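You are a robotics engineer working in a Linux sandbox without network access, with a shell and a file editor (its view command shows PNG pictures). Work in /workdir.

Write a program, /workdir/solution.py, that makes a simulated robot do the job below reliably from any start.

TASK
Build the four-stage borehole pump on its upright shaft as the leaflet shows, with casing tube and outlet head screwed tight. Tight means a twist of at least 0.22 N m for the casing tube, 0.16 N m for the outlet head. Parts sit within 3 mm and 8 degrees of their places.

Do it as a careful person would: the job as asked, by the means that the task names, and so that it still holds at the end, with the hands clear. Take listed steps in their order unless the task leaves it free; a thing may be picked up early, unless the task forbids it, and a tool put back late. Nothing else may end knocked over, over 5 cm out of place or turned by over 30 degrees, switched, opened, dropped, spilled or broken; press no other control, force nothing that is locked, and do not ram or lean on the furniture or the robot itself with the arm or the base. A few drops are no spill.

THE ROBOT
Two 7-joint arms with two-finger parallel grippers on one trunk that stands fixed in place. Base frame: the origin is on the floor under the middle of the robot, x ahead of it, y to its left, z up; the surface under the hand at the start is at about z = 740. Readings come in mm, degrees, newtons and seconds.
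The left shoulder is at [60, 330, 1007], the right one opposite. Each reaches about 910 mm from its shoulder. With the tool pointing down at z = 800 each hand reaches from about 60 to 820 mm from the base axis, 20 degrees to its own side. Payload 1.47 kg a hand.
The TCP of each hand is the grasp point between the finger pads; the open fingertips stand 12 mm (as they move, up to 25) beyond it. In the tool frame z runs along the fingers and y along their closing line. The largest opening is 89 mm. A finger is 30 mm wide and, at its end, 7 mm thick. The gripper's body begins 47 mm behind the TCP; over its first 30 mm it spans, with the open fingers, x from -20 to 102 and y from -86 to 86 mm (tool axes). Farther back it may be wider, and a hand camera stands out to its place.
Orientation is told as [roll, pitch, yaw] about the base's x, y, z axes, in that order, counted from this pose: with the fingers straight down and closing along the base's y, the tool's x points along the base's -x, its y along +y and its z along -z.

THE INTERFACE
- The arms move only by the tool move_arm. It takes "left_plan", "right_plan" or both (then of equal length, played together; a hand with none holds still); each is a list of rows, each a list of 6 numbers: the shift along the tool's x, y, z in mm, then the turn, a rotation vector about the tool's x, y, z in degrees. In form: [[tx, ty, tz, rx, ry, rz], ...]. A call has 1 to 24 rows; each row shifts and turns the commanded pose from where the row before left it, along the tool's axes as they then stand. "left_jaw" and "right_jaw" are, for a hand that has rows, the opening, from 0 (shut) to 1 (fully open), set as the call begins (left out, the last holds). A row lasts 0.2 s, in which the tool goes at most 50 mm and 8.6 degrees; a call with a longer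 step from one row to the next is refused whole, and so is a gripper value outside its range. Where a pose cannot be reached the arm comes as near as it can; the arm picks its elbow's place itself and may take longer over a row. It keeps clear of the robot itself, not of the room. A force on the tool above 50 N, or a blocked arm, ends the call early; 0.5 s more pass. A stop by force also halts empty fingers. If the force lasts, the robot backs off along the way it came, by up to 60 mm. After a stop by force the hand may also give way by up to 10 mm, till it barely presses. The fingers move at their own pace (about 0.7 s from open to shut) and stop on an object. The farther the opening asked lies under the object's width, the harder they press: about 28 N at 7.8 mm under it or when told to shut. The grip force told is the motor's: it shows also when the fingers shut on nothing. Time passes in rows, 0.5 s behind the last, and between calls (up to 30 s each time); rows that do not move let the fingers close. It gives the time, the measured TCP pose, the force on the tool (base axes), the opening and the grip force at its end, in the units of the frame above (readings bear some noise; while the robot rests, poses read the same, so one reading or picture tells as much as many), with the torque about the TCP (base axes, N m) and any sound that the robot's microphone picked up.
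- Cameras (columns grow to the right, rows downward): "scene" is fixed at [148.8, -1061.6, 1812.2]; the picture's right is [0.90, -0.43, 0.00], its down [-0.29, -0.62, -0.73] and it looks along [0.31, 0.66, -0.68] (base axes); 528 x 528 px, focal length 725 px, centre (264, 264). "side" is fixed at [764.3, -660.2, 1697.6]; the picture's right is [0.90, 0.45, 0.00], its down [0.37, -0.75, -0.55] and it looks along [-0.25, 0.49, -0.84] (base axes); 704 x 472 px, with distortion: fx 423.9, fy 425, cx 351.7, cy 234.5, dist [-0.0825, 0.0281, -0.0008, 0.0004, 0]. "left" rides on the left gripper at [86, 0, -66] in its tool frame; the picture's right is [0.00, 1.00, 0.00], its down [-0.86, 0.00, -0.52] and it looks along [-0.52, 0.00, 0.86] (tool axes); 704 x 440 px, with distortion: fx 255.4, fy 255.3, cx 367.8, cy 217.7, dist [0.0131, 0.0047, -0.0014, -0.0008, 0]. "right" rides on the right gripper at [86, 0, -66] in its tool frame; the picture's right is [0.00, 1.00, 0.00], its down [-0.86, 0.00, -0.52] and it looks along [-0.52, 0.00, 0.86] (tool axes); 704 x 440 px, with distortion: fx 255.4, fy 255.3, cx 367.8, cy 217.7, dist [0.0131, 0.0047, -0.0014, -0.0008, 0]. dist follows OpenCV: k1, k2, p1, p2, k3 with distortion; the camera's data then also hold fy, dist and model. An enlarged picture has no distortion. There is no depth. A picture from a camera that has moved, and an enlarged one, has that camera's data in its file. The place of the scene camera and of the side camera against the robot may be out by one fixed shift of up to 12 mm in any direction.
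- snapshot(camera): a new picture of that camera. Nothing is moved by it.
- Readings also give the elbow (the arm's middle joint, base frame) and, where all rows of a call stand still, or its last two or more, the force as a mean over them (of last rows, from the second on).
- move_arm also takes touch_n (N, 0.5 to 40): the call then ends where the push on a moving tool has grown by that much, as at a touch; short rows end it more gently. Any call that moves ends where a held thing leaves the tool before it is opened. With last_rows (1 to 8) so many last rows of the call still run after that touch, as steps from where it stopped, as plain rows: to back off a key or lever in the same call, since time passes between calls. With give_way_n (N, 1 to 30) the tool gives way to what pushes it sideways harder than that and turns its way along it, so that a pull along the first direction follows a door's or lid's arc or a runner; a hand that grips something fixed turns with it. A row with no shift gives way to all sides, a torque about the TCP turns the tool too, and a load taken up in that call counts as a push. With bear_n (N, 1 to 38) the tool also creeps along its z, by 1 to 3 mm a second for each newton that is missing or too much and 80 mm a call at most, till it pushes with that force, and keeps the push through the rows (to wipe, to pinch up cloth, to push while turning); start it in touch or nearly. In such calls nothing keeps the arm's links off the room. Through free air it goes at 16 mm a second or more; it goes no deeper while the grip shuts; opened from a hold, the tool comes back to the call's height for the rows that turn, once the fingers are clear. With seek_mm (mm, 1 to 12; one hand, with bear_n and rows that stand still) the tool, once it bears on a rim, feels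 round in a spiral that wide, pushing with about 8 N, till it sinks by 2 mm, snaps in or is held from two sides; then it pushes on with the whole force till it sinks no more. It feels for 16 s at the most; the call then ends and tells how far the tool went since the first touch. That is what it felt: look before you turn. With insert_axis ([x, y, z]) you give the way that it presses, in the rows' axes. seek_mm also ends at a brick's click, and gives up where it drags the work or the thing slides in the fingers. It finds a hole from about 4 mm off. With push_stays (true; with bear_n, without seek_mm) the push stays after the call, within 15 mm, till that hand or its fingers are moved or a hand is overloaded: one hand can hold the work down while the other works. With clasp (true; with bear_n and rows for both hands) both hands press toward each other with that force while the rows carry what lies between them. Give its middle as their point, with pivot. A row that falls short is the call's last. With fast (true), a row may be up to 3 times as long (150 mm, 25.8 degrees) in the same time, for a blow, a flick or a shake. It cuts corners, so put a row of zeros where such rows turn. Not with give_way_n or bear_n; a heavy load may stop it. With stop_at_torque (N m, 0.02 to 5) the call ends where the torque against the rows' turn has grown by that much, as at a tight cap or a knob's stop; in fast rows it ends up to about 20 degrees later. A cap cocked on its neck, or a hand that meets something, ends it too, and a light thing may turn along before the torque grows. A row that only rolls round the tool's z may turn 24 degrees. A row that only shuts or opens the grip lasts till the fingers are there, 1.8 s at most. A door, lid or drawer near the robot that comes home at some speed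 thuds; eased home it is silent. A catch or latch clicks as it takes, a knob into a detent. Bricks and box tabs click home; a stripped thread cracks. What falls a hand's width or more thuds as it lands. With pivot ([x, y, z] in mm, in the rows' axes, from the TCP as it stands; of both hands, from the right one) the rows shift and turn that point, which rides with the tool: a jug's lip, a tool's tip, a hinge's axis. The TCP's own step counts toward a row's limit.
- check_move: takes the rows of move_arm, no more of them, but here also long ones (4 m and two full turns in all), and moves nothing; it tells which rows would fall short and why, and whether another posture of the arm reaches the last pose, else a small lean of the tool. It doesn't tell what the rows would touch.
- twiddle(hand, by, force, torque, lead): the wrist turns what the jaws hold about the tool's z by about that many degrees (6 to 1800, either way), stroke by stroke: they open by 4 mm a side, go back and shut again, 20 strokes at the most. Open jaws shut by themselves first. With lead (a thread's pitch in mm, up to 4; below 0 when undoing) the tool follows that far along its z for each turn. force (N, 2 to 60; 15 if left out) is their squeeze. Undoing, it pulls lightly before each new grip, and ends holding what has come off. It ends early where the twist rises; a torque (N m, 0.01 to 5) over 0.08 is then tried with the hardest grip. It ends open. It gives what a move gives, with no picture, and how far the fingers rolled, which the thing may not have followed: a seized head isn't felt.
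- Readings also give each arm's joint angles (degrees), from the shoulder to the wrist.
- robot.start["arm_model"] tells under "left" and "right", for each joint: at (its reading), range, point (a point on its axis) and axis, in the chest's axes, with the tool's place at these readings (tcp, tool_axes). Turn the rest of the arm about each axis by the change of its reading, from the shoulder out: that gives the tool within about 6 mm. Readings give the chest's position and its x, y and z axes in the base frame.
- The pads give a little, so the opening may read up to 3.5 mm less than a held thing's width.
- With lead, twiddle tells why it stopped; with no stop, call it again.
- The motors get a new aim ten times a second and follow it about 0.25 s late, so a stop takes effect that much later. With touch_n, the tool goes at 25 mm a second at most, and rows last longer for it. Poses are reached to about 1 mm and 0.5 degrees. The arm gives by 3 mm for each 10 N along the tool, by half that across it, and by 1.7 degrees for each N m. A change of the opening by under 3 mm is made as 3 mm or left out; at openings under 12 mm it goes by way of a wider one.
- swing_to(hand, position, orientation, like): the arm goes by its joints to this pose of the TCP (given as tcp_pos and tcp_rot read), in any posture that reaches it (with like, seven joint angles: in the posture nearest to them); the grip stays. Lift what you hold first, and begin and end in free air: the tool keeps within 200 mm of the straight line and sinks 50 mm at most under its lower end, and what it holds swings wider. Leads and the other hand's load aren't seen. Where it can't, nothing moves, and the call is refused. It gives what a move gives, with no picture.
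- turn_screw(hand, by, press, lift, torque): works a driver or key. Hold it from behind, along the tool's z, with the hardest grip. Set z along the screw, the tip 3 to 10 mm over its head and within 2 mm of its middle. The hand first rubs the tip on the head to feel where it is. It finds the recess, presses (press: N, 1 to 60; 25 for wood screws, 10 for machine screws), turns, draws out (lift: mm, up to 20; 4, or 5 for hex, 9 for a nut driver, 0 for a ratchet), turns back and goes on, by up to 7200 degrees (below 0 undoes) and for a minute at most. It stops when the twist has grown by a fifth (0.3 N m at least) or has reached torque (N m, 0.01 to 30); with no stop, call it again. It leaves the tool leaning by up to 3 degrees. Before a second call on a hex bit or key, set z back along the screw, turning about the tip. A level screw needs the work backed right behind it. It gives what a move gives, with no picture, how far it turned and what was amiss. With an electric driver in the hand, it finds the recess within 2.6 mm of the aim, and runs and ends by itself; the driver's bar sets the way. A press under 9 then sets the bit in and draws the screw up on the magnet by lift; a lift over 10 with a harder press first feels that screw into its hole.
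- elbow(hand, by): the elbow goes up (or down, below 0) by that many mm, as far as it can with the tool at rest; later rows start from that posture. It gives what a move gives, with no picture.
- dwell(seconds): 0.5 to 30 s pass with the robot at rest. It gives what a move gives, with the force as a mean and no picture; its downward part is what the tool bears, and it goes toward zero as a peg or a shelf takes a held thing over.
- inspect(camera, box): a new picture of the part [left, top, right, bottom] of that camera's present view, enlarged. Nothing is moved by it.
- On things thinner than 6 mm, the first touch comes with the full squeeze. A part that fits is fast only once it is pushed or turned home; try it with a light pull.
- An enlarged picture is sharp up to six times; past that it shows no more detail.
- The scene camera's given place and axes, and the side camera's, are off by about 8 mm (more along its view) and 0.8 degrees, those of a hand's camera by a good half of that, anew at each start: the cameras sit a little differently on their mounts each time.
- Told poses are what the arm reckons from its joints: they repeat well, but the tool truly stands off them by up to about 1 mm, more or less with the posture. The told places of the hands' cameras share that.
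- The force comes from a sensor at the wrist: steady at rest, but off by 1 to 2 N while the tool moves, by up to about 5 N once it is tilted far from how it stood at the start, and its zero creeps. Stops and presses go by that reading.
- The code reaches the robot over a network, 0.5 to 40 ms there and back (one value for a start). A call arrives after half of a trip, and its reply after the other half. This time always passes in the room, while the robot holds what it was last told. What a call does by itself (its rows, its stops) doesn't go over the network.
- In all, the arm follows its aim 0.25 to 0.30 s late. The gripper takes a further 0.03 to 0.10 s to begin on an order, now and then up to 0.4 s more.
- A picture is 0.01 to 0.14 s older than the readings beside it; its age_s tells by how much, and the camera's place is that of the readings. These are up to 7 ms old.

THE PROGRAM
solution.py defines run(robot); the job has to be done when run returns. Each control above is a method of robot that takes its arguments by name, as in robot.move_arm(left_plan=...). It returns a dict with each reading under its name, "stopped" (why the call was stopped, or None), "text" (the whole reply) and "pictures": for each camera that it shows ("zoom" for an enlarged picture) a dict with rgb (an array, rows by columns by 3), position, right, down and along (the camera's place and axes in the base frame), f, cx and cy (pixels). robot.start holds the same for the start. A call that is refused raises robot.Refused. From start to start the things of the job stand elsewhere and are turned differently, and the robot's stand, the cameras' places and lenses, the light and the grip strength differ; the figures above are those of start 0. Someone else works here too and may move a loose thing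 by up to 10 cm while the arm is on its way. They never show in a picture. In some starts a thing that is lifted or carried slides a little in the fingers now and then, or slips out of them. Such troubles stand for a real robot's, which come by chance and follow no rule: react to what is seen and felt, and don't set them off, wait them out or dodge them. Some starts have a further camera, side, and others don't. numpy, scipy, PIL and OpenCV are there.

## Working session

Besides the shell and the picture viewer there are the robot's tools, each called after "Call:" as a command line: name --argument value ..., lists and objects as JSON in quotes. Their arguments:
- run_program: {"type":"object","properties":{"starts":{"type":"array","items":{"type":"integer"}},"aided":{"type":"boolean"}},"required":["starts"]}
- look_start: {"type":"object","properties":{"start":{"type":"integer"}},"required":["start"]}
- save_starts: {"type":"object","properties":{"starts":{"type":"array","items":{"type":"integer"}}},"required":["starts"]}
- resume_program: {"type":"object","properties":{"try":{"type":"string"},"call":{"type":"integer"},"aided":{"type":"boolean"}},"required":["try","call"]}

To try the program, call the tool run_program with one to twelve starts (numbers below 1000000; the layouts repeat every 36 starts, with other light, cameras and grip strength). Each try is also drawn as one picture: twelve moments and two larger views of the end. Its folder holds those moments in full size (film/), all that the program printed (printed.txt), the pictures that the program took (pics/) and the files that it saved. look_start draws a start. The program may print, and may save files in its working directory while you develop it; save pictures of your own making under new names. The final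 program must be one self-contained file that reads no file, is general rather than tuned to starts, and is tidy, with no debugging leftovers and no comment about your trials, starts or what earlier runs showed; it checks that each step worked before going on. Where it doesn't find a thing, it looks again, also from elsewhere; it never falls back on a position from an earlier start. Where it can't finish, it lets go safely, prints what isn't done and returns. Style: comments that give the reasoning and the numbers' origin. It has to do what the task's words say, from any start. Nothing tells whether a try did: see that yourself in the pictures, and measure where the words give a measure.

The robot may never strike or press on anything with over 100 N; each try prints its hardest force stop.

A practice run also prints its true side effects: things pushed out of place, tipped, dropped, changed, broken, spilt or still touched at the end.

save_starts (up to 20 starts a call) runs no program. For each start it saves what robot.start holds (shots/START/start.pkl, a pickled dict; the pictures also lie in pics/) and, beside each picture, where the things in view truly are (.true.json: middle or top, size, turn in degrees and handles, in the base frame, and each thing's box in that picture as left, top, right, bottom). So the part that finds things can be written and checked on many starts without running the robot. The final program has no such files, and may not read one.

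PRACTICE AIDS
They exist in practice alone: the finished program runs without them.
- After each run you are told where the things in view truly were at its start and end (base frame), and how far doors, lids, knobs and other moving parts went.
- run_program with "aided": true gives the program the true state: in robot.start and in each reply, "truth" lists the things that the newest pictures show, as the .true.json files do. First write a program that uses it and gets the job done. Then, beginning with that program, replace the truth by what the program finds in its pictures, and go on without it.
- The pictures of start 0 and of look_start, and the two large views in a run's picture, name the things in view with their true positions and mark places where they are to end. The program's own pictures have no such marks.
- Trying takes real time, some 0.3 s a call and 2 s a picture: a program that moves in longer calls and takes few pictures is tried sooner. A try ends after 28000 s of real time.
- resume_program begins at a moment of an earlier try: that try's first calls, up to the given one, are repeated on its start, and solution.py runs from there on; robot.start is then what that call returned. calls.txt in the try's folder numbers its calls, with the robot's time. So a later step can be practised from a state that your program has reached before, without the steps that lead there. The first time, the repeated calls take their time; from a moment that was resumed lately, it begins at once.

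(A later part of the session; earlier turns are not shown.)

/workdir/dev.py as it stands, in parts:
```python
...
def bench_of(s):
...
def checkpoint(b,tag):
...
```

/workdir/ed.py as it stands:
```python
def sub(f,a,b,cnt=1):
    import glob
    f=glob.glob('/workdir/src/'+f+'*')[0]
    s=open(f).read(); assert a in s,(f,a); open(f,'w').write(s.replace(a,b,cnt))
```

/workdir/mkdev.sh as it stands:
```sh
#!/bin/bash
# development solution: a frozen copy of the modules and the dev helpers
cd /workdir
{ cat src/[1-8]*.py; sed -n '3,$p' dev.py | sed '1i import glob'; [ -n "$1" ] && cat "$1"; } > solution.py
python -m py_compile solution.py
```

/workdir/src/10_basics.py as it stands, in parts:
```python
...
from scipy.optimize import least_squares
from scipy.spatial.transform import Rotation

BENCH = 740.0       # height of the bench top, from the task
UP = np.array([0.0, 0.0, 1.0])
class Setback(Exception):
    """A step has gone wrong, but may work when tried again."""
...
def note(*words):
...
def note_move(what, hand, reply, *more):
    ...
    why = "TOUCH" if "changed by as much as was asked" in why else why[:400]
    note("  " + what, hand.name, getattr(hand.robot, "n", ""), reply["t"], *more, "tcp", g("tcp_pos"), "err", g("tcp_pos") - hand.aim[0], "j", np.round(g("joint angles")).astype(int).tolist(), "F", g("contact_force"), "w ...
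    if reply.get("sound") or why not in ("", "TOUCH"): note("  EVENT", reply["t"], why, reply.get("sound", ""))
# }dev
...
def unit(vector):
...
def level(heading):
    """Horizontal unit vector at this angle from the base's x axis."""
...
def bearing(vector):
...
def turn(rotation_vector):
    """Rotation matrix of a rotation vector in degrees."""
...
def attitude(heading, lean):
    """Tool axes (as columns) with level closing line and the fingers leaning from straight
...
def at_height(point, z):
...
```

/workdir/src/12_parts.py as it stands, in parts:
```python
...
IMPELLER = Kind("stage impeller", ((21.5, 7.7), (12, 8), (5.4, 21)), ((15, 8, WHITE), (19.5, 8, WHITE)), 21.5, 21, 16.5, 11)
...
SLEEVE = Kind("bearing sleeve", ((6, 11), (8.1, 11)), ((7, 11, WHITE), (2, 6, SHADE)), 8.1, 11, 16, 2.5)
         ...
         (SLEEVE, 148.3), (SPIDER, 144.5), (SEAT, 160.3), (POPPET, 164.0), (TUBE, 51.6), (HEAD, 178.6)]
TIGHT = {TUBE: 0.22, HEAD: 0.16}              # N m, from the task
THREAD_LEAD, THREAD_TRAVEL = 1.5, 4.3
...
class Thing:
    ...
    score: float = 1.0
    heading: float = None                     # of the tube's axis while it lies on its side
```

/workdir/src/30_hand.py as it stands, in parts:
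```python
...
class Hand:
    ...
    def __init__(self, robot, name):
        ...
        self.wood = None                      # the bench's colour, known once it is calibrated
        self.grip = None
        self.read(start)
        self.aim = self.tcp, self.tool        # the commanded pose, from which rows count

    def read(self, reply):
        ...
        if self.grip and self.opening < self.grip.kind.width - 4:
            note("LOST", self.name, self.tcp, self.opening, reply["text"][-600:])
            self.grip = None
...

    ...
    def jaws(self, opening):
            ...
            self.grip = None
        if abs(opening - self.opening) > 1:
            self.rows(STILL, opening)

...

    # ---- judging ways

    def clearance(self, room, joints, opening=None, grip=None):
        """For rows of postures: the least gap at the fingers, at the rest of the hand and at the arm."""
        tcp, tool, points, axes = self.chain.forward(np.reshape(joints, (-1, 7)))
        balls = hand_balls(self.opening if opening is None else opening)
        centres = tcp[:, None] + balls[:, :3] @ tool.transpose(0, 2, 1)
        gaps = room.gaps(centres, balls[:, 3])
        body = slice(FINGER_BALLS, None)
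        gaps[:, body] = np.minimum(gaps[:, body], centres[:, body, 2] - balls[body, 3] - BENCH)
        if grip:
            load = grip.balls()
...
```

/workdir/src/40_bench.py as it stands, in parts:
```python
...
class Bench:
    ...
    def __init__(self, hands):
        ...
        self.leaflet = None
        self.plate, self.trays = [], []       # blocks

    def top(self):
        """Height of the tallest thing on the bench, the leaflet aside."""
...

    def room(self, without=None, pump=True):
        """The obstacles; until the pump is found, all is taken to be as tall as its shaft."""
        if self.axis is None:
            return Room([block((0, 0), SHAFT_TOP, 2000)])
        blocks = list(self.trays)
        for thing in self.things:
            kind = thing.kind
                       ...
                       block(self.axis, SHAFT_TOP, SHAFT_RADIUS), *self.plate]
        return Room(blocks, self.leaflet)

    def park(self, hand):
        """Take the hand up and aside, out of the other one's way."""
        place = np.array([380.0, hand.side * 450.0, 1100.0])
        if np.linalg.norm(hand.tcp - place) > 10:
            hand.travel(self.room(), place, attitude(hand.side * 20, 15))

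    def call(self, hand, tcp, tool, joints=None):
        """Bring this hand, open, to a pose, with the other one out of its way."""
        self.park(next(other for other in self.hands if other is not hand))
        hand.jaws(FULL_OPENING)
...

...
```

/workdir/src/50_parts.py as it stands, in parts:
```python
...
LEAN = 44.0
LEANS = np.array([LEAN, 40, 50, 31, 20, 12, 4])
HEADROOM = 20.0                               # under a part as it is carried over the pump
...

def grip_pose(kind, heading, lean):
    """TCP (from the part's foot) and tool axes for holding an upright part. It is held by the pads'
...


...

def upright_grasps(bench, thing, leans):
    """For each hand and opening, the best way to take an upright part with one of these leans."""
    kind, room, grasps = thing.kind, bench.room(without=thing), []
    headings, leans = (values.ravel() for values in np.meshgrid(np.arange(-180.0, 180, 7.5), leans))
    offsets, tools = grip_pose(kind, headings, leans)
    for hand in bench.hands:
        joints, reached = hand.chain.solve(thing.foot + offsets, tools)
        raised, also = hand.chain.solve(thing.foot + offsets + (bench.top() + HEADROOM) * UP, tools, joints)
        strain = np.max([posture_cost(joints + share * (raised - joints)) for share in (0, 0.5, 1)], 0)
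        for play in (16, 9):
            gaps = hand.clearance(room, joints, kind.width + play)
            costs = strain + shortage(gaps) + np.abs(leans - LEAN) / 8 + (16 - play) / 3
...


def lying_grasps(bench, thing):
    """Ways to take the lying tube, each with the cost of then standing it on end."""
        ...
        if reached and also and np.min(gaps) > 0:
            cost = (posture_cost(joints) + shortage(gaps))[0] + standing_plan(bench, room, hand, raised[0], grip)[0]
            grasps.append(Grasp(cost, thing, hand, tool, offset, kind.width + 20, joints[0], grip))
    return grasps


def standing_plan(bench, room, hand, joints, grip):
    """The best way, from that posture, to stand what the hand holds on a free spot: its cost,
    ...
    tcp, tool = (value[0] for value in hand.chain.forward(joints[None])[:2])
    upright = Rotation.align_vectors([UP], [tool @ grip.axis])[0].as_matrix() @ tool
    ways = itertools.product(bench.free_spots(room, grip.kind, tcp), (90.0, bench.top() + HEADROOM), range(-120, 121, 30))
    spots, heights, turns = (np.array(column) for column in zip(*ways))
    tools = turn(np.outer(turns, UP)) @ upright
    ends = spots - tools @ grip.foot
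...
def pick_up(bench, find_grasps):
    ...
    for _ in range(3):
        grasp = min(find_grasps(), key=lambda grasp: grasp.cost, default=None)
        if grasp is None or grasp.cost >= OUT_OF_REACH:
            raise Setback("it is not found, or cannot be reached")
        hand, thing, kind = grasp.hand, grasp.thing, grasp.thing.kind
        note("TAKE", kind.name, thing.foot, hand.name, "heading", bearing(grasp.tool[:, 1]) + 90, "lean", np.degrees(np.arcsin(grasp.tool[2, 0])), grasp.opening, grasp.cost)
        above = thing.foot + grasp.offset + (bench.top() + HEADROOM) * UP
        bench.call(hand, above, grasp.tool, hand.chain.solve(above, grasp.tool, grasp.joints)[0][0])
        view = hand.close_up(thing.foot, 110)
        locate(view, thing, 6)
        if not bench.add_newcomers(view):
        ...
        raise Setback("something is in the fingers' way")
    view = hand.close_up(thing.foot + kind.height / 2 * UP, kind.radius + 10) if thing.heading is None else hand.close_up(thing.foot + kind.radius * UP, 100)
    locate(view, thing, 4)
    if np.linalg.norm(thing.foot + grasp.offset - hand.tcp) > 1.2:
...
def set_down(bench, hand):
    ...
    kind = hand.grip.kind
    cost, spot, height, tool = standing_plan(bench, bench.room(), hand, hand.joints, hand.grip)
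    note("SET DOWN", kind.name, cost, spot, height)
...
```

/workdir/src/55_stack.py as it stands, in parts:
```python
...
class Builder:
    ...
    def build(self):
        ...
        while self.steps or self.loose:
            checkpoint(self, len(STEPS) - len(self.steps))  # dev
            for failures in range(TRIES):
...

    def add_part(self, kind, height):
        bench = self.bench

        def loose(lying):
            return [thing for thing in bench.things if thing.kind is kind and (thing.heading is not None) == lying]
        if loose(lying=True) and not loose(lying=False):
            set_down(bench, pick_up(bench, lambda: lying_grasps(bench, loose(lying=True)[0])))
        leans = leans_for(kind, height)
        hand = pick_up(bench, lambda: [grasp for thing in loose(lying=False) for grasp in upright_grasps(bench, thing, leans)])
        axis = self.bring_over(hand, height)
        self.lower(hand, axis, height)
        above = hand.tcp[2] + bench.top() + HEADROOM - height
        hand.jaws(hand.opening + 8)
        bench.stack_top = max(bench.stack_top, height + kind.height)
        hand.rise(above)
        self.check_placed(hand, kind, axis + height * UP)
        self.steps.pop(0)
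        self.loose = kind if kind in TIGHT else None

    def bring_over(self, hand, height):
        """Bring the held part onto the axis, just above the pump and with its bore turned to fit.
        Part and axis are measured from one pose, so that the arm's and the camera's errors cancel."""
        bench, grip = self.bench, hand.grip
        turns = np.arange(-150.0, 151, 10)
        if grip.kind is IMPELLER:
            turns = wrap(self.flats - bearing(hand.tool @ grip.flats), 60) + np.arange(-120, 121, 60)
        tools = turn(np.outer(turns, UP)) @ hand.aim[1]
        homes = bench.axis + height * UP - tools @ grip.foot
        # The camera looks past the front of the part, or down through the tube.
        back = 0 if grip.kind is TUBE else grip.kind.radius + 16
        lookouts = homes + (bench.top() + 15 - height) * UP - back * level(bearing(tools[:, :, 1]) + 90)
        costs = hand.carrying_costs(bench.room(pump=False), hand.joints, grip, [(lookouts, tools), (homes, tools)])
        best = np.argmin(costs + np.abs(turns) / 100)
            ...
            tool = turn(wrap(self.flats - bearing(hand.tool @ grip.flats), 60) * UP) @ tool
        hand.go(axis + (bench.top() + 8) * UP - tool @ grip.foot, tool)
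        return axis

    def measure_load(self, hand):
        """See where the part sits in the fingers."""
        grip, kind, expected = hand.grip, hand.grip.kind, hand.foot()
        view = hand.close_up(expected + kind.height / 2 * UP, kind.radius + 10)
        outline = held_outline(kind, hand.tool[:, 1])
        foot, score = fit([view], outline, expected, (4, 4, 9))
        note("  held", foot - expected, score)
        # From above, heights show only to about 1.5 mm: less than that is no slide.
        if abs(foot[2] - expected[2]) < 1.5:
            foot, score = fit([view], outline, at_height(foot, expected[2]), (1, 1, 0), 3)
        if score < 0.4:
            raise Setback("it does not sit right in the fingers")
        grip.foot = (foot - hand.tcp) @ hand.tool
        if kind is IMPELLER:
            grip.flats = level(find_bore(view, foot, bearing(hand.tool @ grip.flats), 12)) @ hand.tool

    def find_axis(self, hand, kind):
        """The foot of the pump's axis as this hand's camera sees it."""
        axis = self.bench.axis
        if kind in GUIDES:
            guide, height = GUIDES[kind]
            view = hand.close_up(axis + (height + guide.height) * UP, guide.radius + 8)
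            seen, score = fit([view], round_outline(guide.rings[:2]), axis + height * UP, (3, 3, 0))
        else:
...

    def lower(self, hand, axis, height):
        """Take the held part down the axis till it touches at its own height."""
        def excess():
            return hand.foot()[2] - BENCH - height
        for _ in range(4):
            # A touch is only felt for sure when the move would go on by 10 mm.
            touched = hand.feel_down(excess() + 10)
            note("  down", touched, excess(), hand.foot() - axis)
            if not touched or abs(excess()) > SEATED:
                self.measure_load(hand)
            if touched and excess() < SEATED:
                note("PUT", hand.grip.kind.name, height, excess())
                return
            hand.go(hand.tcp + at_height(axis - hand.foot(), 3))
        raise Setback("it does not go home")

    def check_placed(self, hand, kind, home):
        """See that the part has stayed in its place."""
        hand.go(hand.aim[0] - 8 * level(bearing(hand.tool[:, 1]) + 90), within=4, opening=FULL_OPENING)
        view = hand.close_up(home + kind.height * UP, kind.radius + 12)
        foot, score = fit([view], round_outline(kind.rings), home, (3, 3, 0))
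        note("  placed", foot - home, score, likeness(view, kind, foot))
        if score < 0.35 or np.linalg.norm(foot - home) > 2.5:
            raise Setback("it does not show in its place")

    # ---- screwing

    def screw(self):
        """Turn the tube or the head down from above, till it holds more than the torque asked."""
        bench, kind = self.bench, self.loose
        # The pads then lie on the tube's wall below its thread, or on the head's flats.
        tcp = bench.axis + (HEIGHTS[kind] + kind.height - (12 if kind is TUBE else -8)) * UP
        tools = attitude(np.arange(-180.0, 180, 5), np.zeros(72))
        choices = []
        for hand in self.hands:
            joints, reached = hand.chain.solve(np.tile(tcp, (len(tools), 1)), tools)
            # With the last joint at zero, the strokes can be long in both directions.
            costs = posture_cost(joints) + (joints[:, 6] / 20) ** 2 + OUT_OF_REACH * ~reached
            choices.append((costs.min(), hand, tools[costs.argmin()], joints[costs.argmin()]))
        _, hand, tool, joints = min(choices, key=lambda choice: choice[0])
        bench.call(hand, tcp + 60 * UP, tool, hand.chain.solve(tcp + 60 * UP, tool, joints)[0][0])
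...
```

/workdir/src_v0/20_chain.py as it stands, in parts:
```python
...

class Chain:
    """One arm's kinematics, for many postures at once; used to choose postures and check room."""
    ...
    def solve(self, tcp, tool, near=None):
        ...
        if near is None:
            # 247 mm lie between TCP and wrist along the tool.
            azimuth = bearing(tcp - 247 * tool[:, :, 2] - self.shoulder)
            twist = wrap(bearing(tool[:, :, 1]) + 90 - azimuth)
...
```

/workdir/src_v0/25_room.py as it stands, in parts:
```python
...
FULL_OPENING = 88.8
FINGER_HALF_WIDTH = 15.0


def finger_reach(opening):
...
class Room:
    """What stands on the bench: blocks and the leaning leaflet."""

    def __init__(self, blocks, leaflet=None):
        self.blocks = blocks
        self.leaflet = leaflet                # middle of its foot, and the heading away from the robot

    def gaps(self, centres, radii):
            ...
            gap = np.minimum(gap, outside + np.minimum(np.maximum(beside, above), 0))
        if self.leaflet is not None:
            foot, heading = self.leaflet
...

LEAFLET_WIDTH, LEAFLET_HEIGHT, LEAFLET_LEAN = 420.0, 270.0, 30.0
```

View /workdir/v/a.png

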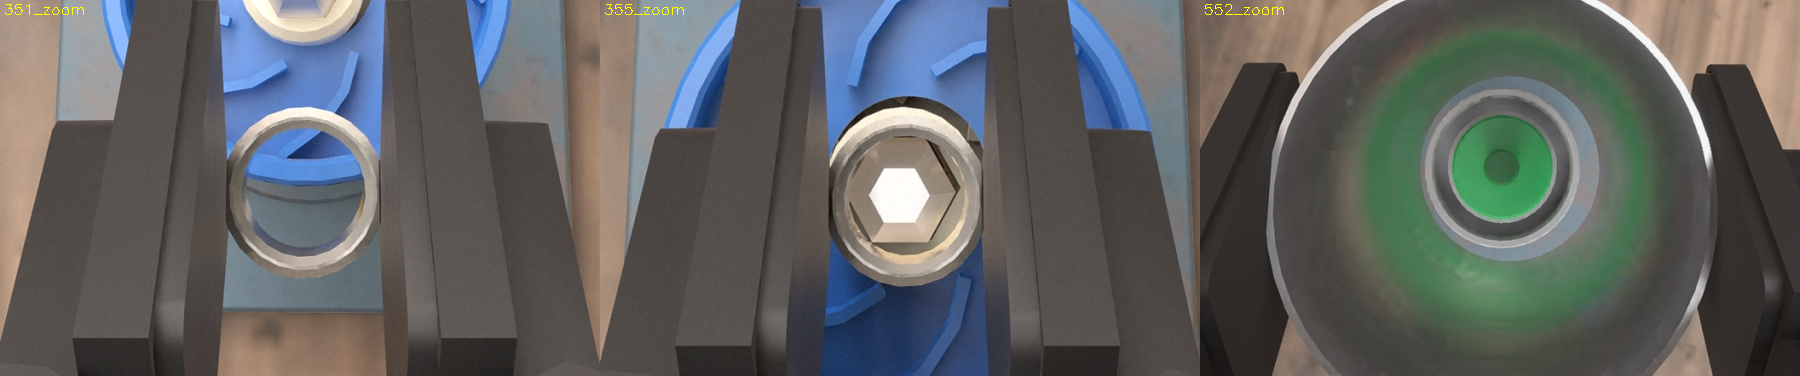

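```bash
cd /workdir
python - <<'EOF'
from ed import sub
# room with the robot's body
sub('25','''    """What stands on the bench: blocks and the leaning leaflet."""

    def __init__(self, blocks, leaflet=None):
        self.blocks = blocks
        self.leaflet = leaflet                # middle of its foot, and the heading away from the robot
''','''    """What is in a hand's way: blocks, the leaning leaflet and the robot's own body."""

    def __init__(self, blocks, leaflet=None, body=()):
        self.blocks = blocks
        self.leaflet = leaflet                # middle of its foot, and the heading away from the robot
        self.body = body                      # middles of balls
''')
sub('25','''        if self.leaflet is not None:''','''        if len(self.body):
            gap = np.minimum(gap, cdist(centres.reshape(-1, 3), self.body).min(1).reshape(gap.shape) - BODY_RADIUS)
        if self.leaflet is not None:''')
sub('25','''

LEAFLET_WIDTH, LEAFLET_HEIGHT, LEAFLET_LEAN = 420.0, 270.0, 30.0''','')
sub('25','FINGER_HALF_WIDTH = 15.0\n','''FINGER_HALF_WIDTH = 15.0
BODY_RADIUS = 80.0      # of the arms and their pedestals, with the margin that the robot keeps from itself
''')
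s=open('src/25_room.py').read().rstrip('\n')+'\n';open('src/25_room.py','w').write(s)
sub('12','TIGHT = {','LEAFLET_WIDTH, LEAFLET_HEIGHT, LEAFLET_LEAN = 420.0, 270.0, 30.0\nTIGHT = {')
sub('10','from scipy.spatial.transform','from scipy.spatial.distance import cdist\nfrom scipy.spatial.transform')
sub('30','''        self.grip = None
        self.read(start)''','''        self.grip = None
        self.parking = np.array([380.0, self.side * 450.0, 1100.0]), attitude(self.side * 20, 15)
        self.read(start)''')
sub('30','''    # ---- judging ways
''','''    # ---- judging ways

    def pedestal(self):
        return np.linspace(at_height(self.chain.shoulder, BENCH), self.chain.shoulder, 6)

    def parked_arm(self):
        """Points along the arm, from the shoulder to the camera, as it stands when parked."""
        tcp, tool, points, _ = (value[0] for value in self.chain.forward(self.chain.solve(*self.parking)[0]))
        corners = np.array([*points[[0, 3, 4, 6]], tcp, tcp + tool @ CAMERA_ON_TOOL])
        return np.linspace(corners[:-1], corners[1:], 6).reshape(-1, 3)
''')
sub('40','''    def room(self, without=None, pump=True):
        """The obstacles; until the pump is found, all is taken to be as tall as its shaft."""
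        if self.axis is None:
            return Room([block((0, 0), SHAFT_TOP, 2000)])
        blocks = list(self.trays)
''','''    def other(self, hand):
        return self.hands[self.hands[0] is hand]

    def room(self, hand=None, without=None, pump=True):
        """The obstacles, with the robot's body as that hand meets it, if one is given.
        Until the pump is found, all the bench is taken to be as tall as its shaft."""
        if self.axis is None:
            return Room([block((0, 0), SHAFT_TOP, 2000)])
        # Other people's work, which is not mapped, begins about 700 mm to either side of the pump.
        blocks = self.trays + [block(self.axis + [200, side * 890, 0], 400, 0, 700, 400) for side in (1, -1)]
''')
sub('40','''        return Room(blocks, self.leaflet)
''','''        body = np.vstack([hand.pedestal(), self.other(hand).pedestal(), self.other(hand).parked_arm()]) if hand else ()
        return Room(blocks, self.leaflet, body)
''')
sub('40','''        place = np.array([380.0, hand.side * 450.0, 1100.0])
        if np.linalg.norm(hand.tcp - place) > 10:
            hand.travel(self.room(), place, attitude(hand.side * 20, 15))''','''        if np.linalg.norm(hand.tcp - hand.parking[0]) > 10:
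            hand.travel(self.room(), *hand.parking)''')
sub('40','self.park(next(other for other in self.hands if other is not hand))','self.park(self.other(hand))')
sub('40','''        self.plate, self.trays = [], []       # blocks
''','''        self.plate, self.trays = [], []       # blocks
        self.tried = []                       # hands and places of their wrists, in the step at hand
''')
sub('40','''    def park(self, hand):''','''    def repeats(self, hand, tcps, tools):
        """Cost of poses that are like one that has been tried in vain, so that a new try differs."""
        wrists = tcps - WRIST_TO_TCP * tools[..., 2]
        return sum(8.0 * (np.linalg.norm(wrists - wrist, axis=-1) < 90) for other, wrist in self.tried if other == hand.name)

    def record_try(self, hand, tcp, tool):
        self.tried.append((hand.name, tcp - WRIST_TO_TCP * tool[:, 2]))

    def park(self, hand):''')
sub('20','''            # 247 mm lie between TCP and wrist along the tool.
            azimuth = bearing(tcp - 247 * tool''','''            azimuth = bearing(tcp - WRIST_TO_TCP * tool''')
sub('20','class Chain:','WRIST_TO_TCP = 247.0\n\n\nclass Chain:')
sub('50','''    kind, room, grasps = thing.kind, bench.room(without=thing), []
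    headings''','''    kind, grasps = thing.kind, []
    headings''')
sub('50','''        joints, reached = hand.chain.solve(thing.foot + offsets, tools)
''','''        room = bench.room(hand, without=thing)
        joints, reached = hand.chain.solve(thing.foot + offsets, tools)
''')
sub('50','''        for play in (16, 9):
''','''        strain += shortage(hand.clearance(room, raised, FULL_OPENING)) + bench.repeats(hand, thing.foot + offsets, tools)
        for play in (16, 9):
''')
sub('50','''    kind, room, grasps = thing.kind, bench.room(without=thing), []
    for hand, heading, (lean, ahead) in itertools.product(bench.hands, thing.heading + np.array([0, 180]), LYING_HOLDS):
''','''    kind, grasps = thing.kind, []
    for hand, heading, (lean, ahead) in itertools.product(bench.hands, thing.heading + np.array([0, 180]), LYING_HOLDS):
        room = bench.room(hand, without=thing)
''')
sub('50','''standing_plan(bench, room, hand, raised[0], grip)[0]
''','''standing_plan(bench, room, hand, raised[0], grip)[0]
            cost += bench.repeats(hand, thing.foot + offset, tool)
''')
sub('50','''        bench.call(hand, above, grasp.tool, hand.chain.solve(above, grasp.tool, grasp.joints)[0][0])
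''','''        bench.record_try(hand, thing.foot + grasp.offset, grasp.tool)
        bench.call(hand, above, grasp.tool, hand.chain.solve(above, grasp.tool, grasp.joints)[0][0])
''')
sub('50','''        view = hand.close_up(thing.foot, 110)
''','''        view = hand.close_up(thing.top(), 110)
''')
sub('50','''    view = hand.close_up(thing.foot + kind.height / 2 * UP, kind.radius + 10) if thing.heading is None else hand.close_up(thing.foot + kind.radius * UP, 100)
''','''    view = hand.close_up(thing.top(), kind.radius + 10 if thing.heading is None else 100)
''')
sub('50','standing_plan(bench, bench.room(), hand','standing_plan(bench, bench.room(hand), hand')
sub('12','''while it lies on its side
''','''while it lies on its side

    def top(self):
        return self.foot + (self.kind.rings[0][1] if self.heading is None else self.kind.radius) * UP
''')
sub('55','bench.room(pump=False)','bench.room(hand, pump=False)')
sub('55','''            checkpoint(self''','''            self.bench.tried = []
            checkpoint(self''')
s=open('src/55_stack.py').read()
a=s.index('    def add_part(');b=s.index('    def bring_over(')
s=s[:a]+'''    def add_part(self, kind, height):
        bench = self.bench
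        if bench.missing([kind for kind, _ in self.steps])[kind]:
            # A part that left the fingers and is not on the bench may have gone down the shaft.
            hand, axis = self.come_over_pump(kind, height)
            seated = False
        else:
            hand = self.fetch(kind, height)
            axis = self.bring_over(hand, height)
            seated = self.lower(hand, axis, height)
            hand.jaws(hand.opening + 8)
        if not seated:
            self.press_home(hand, kind, axis, height)
        hand.rise(hand.tcp[2] + bench.top() + HEADROOM - height)
        self.check_placed(hand, kind, axis + height * UP)
        bench.stack_top = max(bench.stack_top, height + kind.height)
        self.steps.pop(0)
        self.loose = kind if kind in TIGHT else None

    def fetch(self, kind, height):
        """Pick up a part of this kind, upright; returns the hand that holds it."""
        bench, leans = self.bench, leans_for(kind, height)

        def loose(lying):
            return [thing for thing in bench.things if thing.kind is kind and (thing.heading is not None) == lying]
        if loose(lying=True) and not loose(lying=False):
            set_down(bench, pick_up(bench, lambda: lying_grasps(bench, loose(lying=True)[0])))
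        return pick_up(bench, lambda: [grasp for thing in loose(lying=False) for grasp in upright_grasps(bench, thing, leans)])

'''+s[b:]
a=s.index('    def measure_load(');b=s.index('    def find_axis(')
s=s[:a]+'''    def measure_load(self, hand):
        """See where the part sits in the fingers."""
        grip, kind, expected = hand.grip, hand.grip.kind, hand.foot()
        view = hand.close_up(Thing(kind, expected).top(), kind.radius + 10)
        outline = held_outline(kind, hand.tool[:, 1])
        # From above, height shows only as size: to about 1.5 mm, and not at all for small parts.
        foot, score = fit([view], outline, expected, (4, 4, 9 if kind.radius > 10 else 0))
        note("  held", foot - expected, score)
        if abs(foot[2] - expected[2]) < 1.5:
            foot, score = fit([view], outline, at_height(foot, expected[2]), (1, 1, 0), 3)
        if score < 0.4:
            raise Setback("it does not sit right in the fingers")
        if kind is TUBE:
            # Its lower rim shows from inside, and tells whether it hangs straight.
            rim, score = fit([view], round_outline([(kind.rings[0][0], 0)]), foot, (4, 4, 0))
            note("  rim", rim - foot, score)
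            if score > 0.4:
                grip.axis, foot = unit(foot + kind.height * UP - rim) @ hand.tool, rim
        grip.foot = (foot - hand.tcp) @ hand.tool
        if kind is IMPELLER:
            grip.flats = level(find_bore(view, foot, bearing(hand.tool @ grip.flats), 12)) @ hand.tool

'''+s[b:]
a=s.index('    def lower(');b=s.index('    def check_placed(')
s=s[:a]+'''    def lower(self, hand, axis, height):
        """Take the held part down the axis till it touches. Returns whether that was at its own
        height; a little higher, it may be home all the same, having slid down in the fingers."""
        def excess():
            return hand.foot()[2] - BENCH - height
        for attempt in range(3):
            if attempt:
                hand.go(hand.tcp + at_height(axis - hand.foot(), 3))
            # A touch is only felt for sure when the move would go on by 10 mm.
            touched = hand.feel_down(excess() + 10)
            note("  down", touched, excess(), hand.foot() - axis)
            if not touched or abs(excess()) > SEATED:
                self.measure_load(hand)
            if touched and excess() < SEATED:
                note("PUT", hand.grip.kind.name, height, excess())
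                return excess() > -SEATED
        if not touched or excess() > 12:
            raise Setback("it does not go home")
        return False

    def come_over_pump(self, kind, height):
        """Bring an empty hand over the axis, as if it had brought this part. Returns it and the axis."""
        place = Thing(kind, self.bench.axis + height * UP)
        grasp = min(upright_grasps(self.bench, place, [LEAN], pump=False), key=lambda grasp: grasp.cost)
        above = self.bench.axis + grasp.offset + (self.bench.top() + 2 * HEADROOM) * UP
        self.bench.call(grasp.hand, above, grasp.tool, grasp.hand.chain.solve(above, grasp.tool, grasp.joints)[0][0])
        return grasp.hand, self.find_axis(grasp.hand, kind)

    def press_home(self, hand, kind, axis, height):
        """Press on a part with the fingertips' lowest edges, and check its height by that touch."""
        radius, level_, _ = kind.bands[0]
        # The tips are 7 mm thick, and have to pass the shaft.
        opening = max(2 * radius - 7, 2 * SHAFT_RADIUS + 1.5)
        edge = hand.aim[1] @ [-FINGER_HALF_WIDTH, 0, finger_reach(opening)]
        goal = axis + (height + level_) * UP - edge
        hand.go(at_height(hand.aim[0], max(hand.aim[0][2], goal[2] + 15)), within=4)
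        hand.go(at_height(goal, hand.aim[0][2]), opening=opening)
        touched = hand.feel_down(hand.aim[0][2] - goal[2] + 10)
        excess = hand.tcp[2] - goal[2]
        note("  pressed", kind.name, touched, excess)
        hand.go(hand.aim[0] + 4 * UP, within=4, opening=kind.width + 12)
        if not touched or abs(excess) > SEATED:
            raise Setback("it is not in its place")

'''+s[b:]
open('src/55_stack.py','w').write(s)
sub('55','''        hand.go(axis + (bench.top() + 8) * UP - tool @ grip.foot, tool)''','''        tool = uprighted(tool, grip)
        hand.go(axis + (bench.top() + 12) * UP - tool @ grip.foot, tool)''')
sub('50','''    upright = Rotation.align_vectors([UP], [tool @ grip.axis])[0].as_matrix() @ tool
''','')
sub('50','turn(np.outer(turns, UP)) @ upright','turn(np.outer(turns, UP)) @ uprighted(tool, grip)')
sub('50','def standing_plan(','''def uprighted(tool, grip):
    """The tool's axes, turned by the least that brings the held part upright."""
    return Rotation.align_vectors([UP], [tool @ grip.axis])[0].as_matrix() @ tool


def standing_plan(''')
sub('50','def upright_grasps(bench, thing, leans):','def upright_grasps(bench, thing, leans, pump=True):')
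sub('50','''        room = bench.room(hand, without=thing)
        joints, reached = hand.chain.solve(thing.foot + offsets''','''        room = bench.room(hand, without=thing, pump=pump)
        joints, reached = hand.chain.solve(thing.foot + offsets''')
sub('50','''thing.foot + offsets + (bench.top() + HEADROOM) * UP, tools''','''at_height(thing.foot, BENCH + bench.top() + HEADROOM) + offsets, tools''')
sub('10','''reply.get("sound", ""))
    if reply.get("sound") or why not in ("", "TOUCH"): note("  EVENT", reply["t"], why, reply.get("sound", ""))''','''"")
    heard = [l for l in reply["text"].split("\\n") if "sound" in l or "hear" in l or "thud" in l]
    if heard or why not in ("", "TOUCH"): note("  EVENT", reply["t"], g("tcp_pos"), why[:150], heard)''')
sub('30','self.opening, reply["text"][-600:])','self.opening)')
EOF
cat > /tmp/t.py <<'EOF'
exec(open('/workdir/dev.py').read())
for s in (0,2,3,5,6,9,11,13):
    B=bench_of(s); B.plate=B.fixtures; 
    t=time.time();out=[]
    for kind,h in STEPS:
        T=[t for t in B.things if t.kind is kind]
        g=lying_grasps(B,T[0]) if kind is TUBE else [g for t in T for g in upright_grasps(B,t,leans_for(kind,h))]
        g=min(g,key=lambda g:g.cost);B.things.remove(g.thing);B.stack_top=max(B.stack_top,h+kind.height)
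        out.append(f'{g.hand.name[0]}{g.cost:.0f}')
    print(s,round(time.time()-t),*out)
EOF
python /tmp/t.py; ./mkdev.sh
```

```text
0 17 l2 l1 r1 l1 r1 r1 l1 r1 l1 l1 l1 r1 l1 l1 r2 l1 r1 r1 r3 r2
2 17 r1 l1 r1 r0 r1 r1 l0 l1 l1 r1 r1 l2 r2 l1 r1000 l1 l1 r0 l4 l1
3 17 r1 r4 l1 r2 r0 r1 r2 l1 r2 l2 l1 l2 r3 r1 l1 l1 r1 l2 r4 l0
5 16 r1 r1 l0 l1 l1 r1 r1 r1 l1 r2 r1 l3 r2 l1 l1 r0 l1 r1 r5 l0
6 17 r0 l2 r1 l0 r1 l1 l1 l1 r1 l1 r1 l1 r1 l1 r0 r1 r1 r1 r4 r1
9 13 l2 l1 r0 r1 l1 l1 l1 l1 l1 r1 l1 l2 r2 r3 l0 r1 r1 l1 r7 r1
11 18 r1 r1 l0 l0 l1 l1 l1 r1 r1 r1 l1 l2 r1 r2 r3 l1 l1 r0 r4 r2
13 12 l0 l1 r1 l0 r1 l1 r1 r1 r1 l1 l1 r2 r1 l1 r1000 r1 l1 r0 r2 l0
```

```bash
cd /workdir
cat > /tmp/t.py <<'EOF'
exec(open('/workdir/dev.py').read())
for s in (2,13):
    B=bench_of(s); B.plate=B.fixtures; 
    B.things=[t for t in B.things if t.kind in (SLEEVE,SPIDER,SEAT,POPPET,TUBE,HEAD)];B.stack_top=147
    th=[t for t in B.things if t.kind is SLEEVE][0]
    print(th.foot-B.axis,B.plate[0][4][:,0],(th.foot-B.axis)[:2]@B.plate[0][4],leans_for(SLEEVE,148.3))
    H,L=(v.ravel() for v in np.meshgrid(np.arange(-180.,180,7.5),LEANS))
    o,tl=grip_pose(SLEEVE,H,L)
    for hand in B.hands:
        j,r=hand.chain.solve(th.foot+o,tl)
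        g=np.array(hand.clearance(B.room(hand,without=th),j,25)).T
        k=np.argsort(-np.where(r,g.min(1),-99))[:4]
        for i in k: print(hand.name,H[i],L[i],g[i])
EOF
python /tmp/t.py; ls runs/012_start13/pics | head -30 | tr '\n' ' '
```

```text
[71.01 20.66  0.  ] [0.03 1.  ] [ 22.95 -70.3 ] [44. 40. 50. 31. 20. 12.  4.]
right 105.0 44.0 [-1.33  0.96 92.69]
right 112.5 44.0 [ -1.33   9.51 100.48]
right 112.5 40.0 [-1.35  5.64 93.73]
right 105.0 50.0 [ -1.35   6.37 102.7 ]
left -75.0 44.0 [-1.33  3.77 90.89]
left -127.5 44.0 [ -1.33  20.59 137.95]
left -97.5 44.0 [ -1.33  22.36 113.89]
left -112.5 44.0 [ -1.33  21.39 127.15]
[ 73.73 -17.65   0.  ] [1.   0.02] [ 73.31 -19.31] [44. 40. 50. 31. 20. 12.  4.]
right 37.5 4.0 [-0.78  1.59 61.6 ]
right -135.0 12.0 [-0.78  1.38 73.45]
right 135.0 31.0 [ -0.34  -0.81 114.27]
right 127.5 44.0 [ -1.01  22.58 139.87]
left -142.5 20.0 [ 0.55 10.15 82.84]
left -135.0 20.0 [ 0.1  11.51 79.94]
left -150.0 12.0 [-0.69  6.77 73.11]
left 37.5 4.0 [-0.78  1.59 54.72]
000_left.json 000_left.png 000_right.json 000_right.png 000_scene.json 000_scene.png 000_side.json 000_side.png 005_right.json 005_right.png 006_zoom.json 006_zoom.png 008_right.json 008_right.png 009_zoom.json 009_zoom.png 012_right.json 012_right.png 013_zoom.json 013_zoom.png 015_right.json 015_right.png 016_zoom.json 016_zoom.png 019_right.json 019_right.png 020_zoom.json 020_zoom.png 022_right.json 022_right.png 
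```

```bash
cd /workdir
python - <<'EOF'
exec(open('dev.py').read())
for k,h in STEPS[:5]+STEPS[-6:]: print(k.name,leans_for(k,h))
from ed import sub
s=open('src/50_parts.py').read()
a=s.index('def grip_pose(');b=s.index('def lying_grasps(')
s=s[:a]+'''def grip_pose(kind, heading, lean, low):
    """TCP (from the part's foot) and tool axes for holding an upright part. It is held by the pads'
    lowest corners, a little behind its middle, where the pads' edges have risen by 1.8 mm at most."""
    tool = attitude(heading, lean)
    behind = 1.8 / np.tan(np.radians(np.maximum(lean, 22)))
    corner = np.outer(low, UP) - behind[:, None] * level(heading)
    return corner - tool @ [-FINGER_HALF_WIDTH, 0, finger_reach(kind.width)], tool


def upright_grasps(bench, thing, leans=FITTING_LEANS, lows=(0,), pump=True):
    """For each hand and opening, the best way to take an upright part with one of these leans.
    The fingers go as low as they may on that kind, or down to one of `lows` if that is higher."""
    kind, grasps = thing.kind, []
    ways = np.meshgrid(np.arange(-180.0, 180, 7.5), leans, np.unique(np.maximum(lows, kind.low)))
    headings, leans, lows = (values.ravel() for values in ways)
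    offsets, tools = grip_pose(kind, headings, leans, lows)
    for hand in bench.hands:
        room = bench.room(hand, without=thing, pump=pump)
        joints, reached = hand.chain.solve(thing.foot + offsets, tools)
        raised, also = hand.chain.solve(at_height(thing.foot, BENCH + bench.top() + HEADROOM) + offsets, tools, joints)
        strain = np.max([posture_cost(joints + share * (raised - joints)) for share in (0, 0.5, 1)], 0)
        strain += shortage(hand.clearance(room, raised, FULL_OPENING)) + bench.repeats(hand, thing.foot + offsets, tools)
        for play in (16, 9):
            gaps = hand.clearance(room, joints, kind.width + play)
            costs = strain + shortage(gaps) + np.abs(leans - LEAN) / 8 + (16 - play) / 3 + lows - kind.low
            costs[~reached | ~also | (np.min(gaps, 0) < 0)] = OUT_OF_REACH
            i = costs.argmin()
            grip = Grip(kind, -offsets[i] @ tools[i], UP @ tools[i])
            grasps.append(Grasp(costs[i], thing, hand, tools[i], offsets[i], kind.width + play, joints[i], grip))
    return grasps


def moving_grasps(bench, thing):
    """Ways to take a part that is only to be stood somewhere else. The fingers may then lean
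    less, and may stay above the pump's 5 mm plate."""
    if thing.heading is not None:
        return lying_grasps(bench, thing)
    return upright_grasps(bench, thing, (LEAN, 31, 20, 12, 4), (0, 7))


'''+s[b:]
open('src/50_parts.py','w').write(s)
sub('50','LEANS = np.array([LEAN, 40, 50, 31, 20, 12, 4])','FITTING_LEANS = LEAN, 40, 50')
sub('50','''def uprighted(''','''def least_cost(grasps):
    return min((grasp.cost for grasp in grasps), default=OUT_OF_REACH)


def uprighted(''')
sub('50','''        grasp = min(find_grasps(), key=lambda grasp: grasp.cost, default=None)
        if grasp is None or grasp.cost >= OUT_OF_REACH:
            raise Setback("it is not found, or cannot be reached")
''','''        grasps = find_grasps()
        if least_cost(grasps) >= OUT_OF_REACH:
            raise Setback("it cannot be reached")
        grasp = min(grasps, key=lambda grasp: grasp.cost)
''')
s=open('src/55_stack.py').read()
a=s.index('    def fetch(');b=s.index('    def bring_over(')
s=s[:a]+'''    def fetch(self, kind):
        """Pick up a part of this kind, ready to be fitted; returns the hand that holds it.
        One that lies on its side, or is hard to get at, is first stood on a free spot."""
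        bench = self.bench

        def to_fit():
            return [grasp for thing in bench.things if thing.kind is kind and thing.heading is None
                    for grasp in upright_grasps(bench, thing)]

        def to_move():
            return [grasp for thing in bench.things if thing.kind is kind for grasp in moving_grasps(bench, thing)]
        direct = least_cost(to_fit())
        if direct > 15 and least_cost(to_move()) < direct - 8:
            set_down(bench, pick_up(bench, to_move))
        return pick_up(bench, to_fit)

'''+s[b:]
open('src/55_stack.py','w').write(s)
sub('55','hand = self.fetch(kind, height)','hand = self.fetch(kind)')
sub('55','place, [LEAN], pump=False','place, pump=False')
EOF
cat > /tmp/t.py <<'EOF'
exec(open('/workdir/dev.py').read())
for s in (0,2,3,5,6,9,11,13):
    B=bench_of(s); B.plate=B.fixtures; 
    t=time.time();out=[]
    for kind,h in STEPS:
        T=[t for t in B.things if t.kind is kind]
        g=[g for t in T if t.heading is None for g in upright_grasps(B,t)];m=''
        if least_cost(g)>15: m=f'({least_cost(g):.0f})';g=[g for t in T for g in moving_grasps(B,t)]
        g=min(g,key=lambda g:g.cost);B.things.remove(g.thing);B.stack_top=max(B.stack_top,h+kind.height)
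        out.append(f'{m}{g.hand.name[0]}{g.cost:.0f}')
    print(s,round(time.time()-t),*out)
EOF
python /tmp/t.py; ./mkdev.sh
```

```text
strainer ring [44. 40. 50.]
thrust spacer [44. 40. 50.]
stage cup [44. 40. 50.]
stage impeller [44. 40. 50.]
stage diffuser [44. 40. 50.]
bearing sleeve [44. 40. 50. 31. 20. 12.  4.]
bearing spider [44. 40. 50. 31. 20. 12.  4.]
valve seat [44. 40. 50. 31. 20. 12.  4.]
poppet [44. 40. 50. 31. 20. 12.  4.]
casing tube [44. 40. 50. 31. 20. 12.  4.]
outlet head [44. 40. 50. 31. 20. 12.  4.]
0 11 l2 l1 r1 l1 r1 r1 l1 r1 l1 l1 l1 r1 l1 l1 r2 l1 r1 r1 (1000)r3 r2
2 12 r1 l1 r1 r0 r1 r1 l0 l1 l1 r1 r1 l2 r2 l1 (1000)l14 l1 l1 r0 (1000)l4 l1
3 11 r1 r4 l1 r2 r0 r1 r2 l1 r2 l2 l1 l2 r3 r1 l1 l1 r1 l2 (1000)r4 l0
5 11 r1 r1 l0 l1 l1 r1 r1 r1 l1 r2 r1 l3 r2 l1 l1 r0 l1 r1 (1000)r5 l0
6 12 r0 l2 r1 l0 r1 l1 l1 l1 r1 l1 r1 l1 r1 l1 r0 r1 r1 r1 (1000)r4 r1
9 8 l2 l1 r0 r1 l1 l1 l1 l1 l1 r1 l1 l2 r2 r3 l0 r1 r1 l1 (1000)r7 r1
11 15 r1 r1 l0 l0 l1 l1 l1 r1 r1 r1 l1 l2 r1 r2 r3 l1 l1 r0 (1000)r4 r2
13 10 l0 l1 r1 l0 r1 l1 r1 r1 r1 l1 l1 r2 r1 l1 (1000)r14 r1 l1 r0 (1000)r2 l0
```

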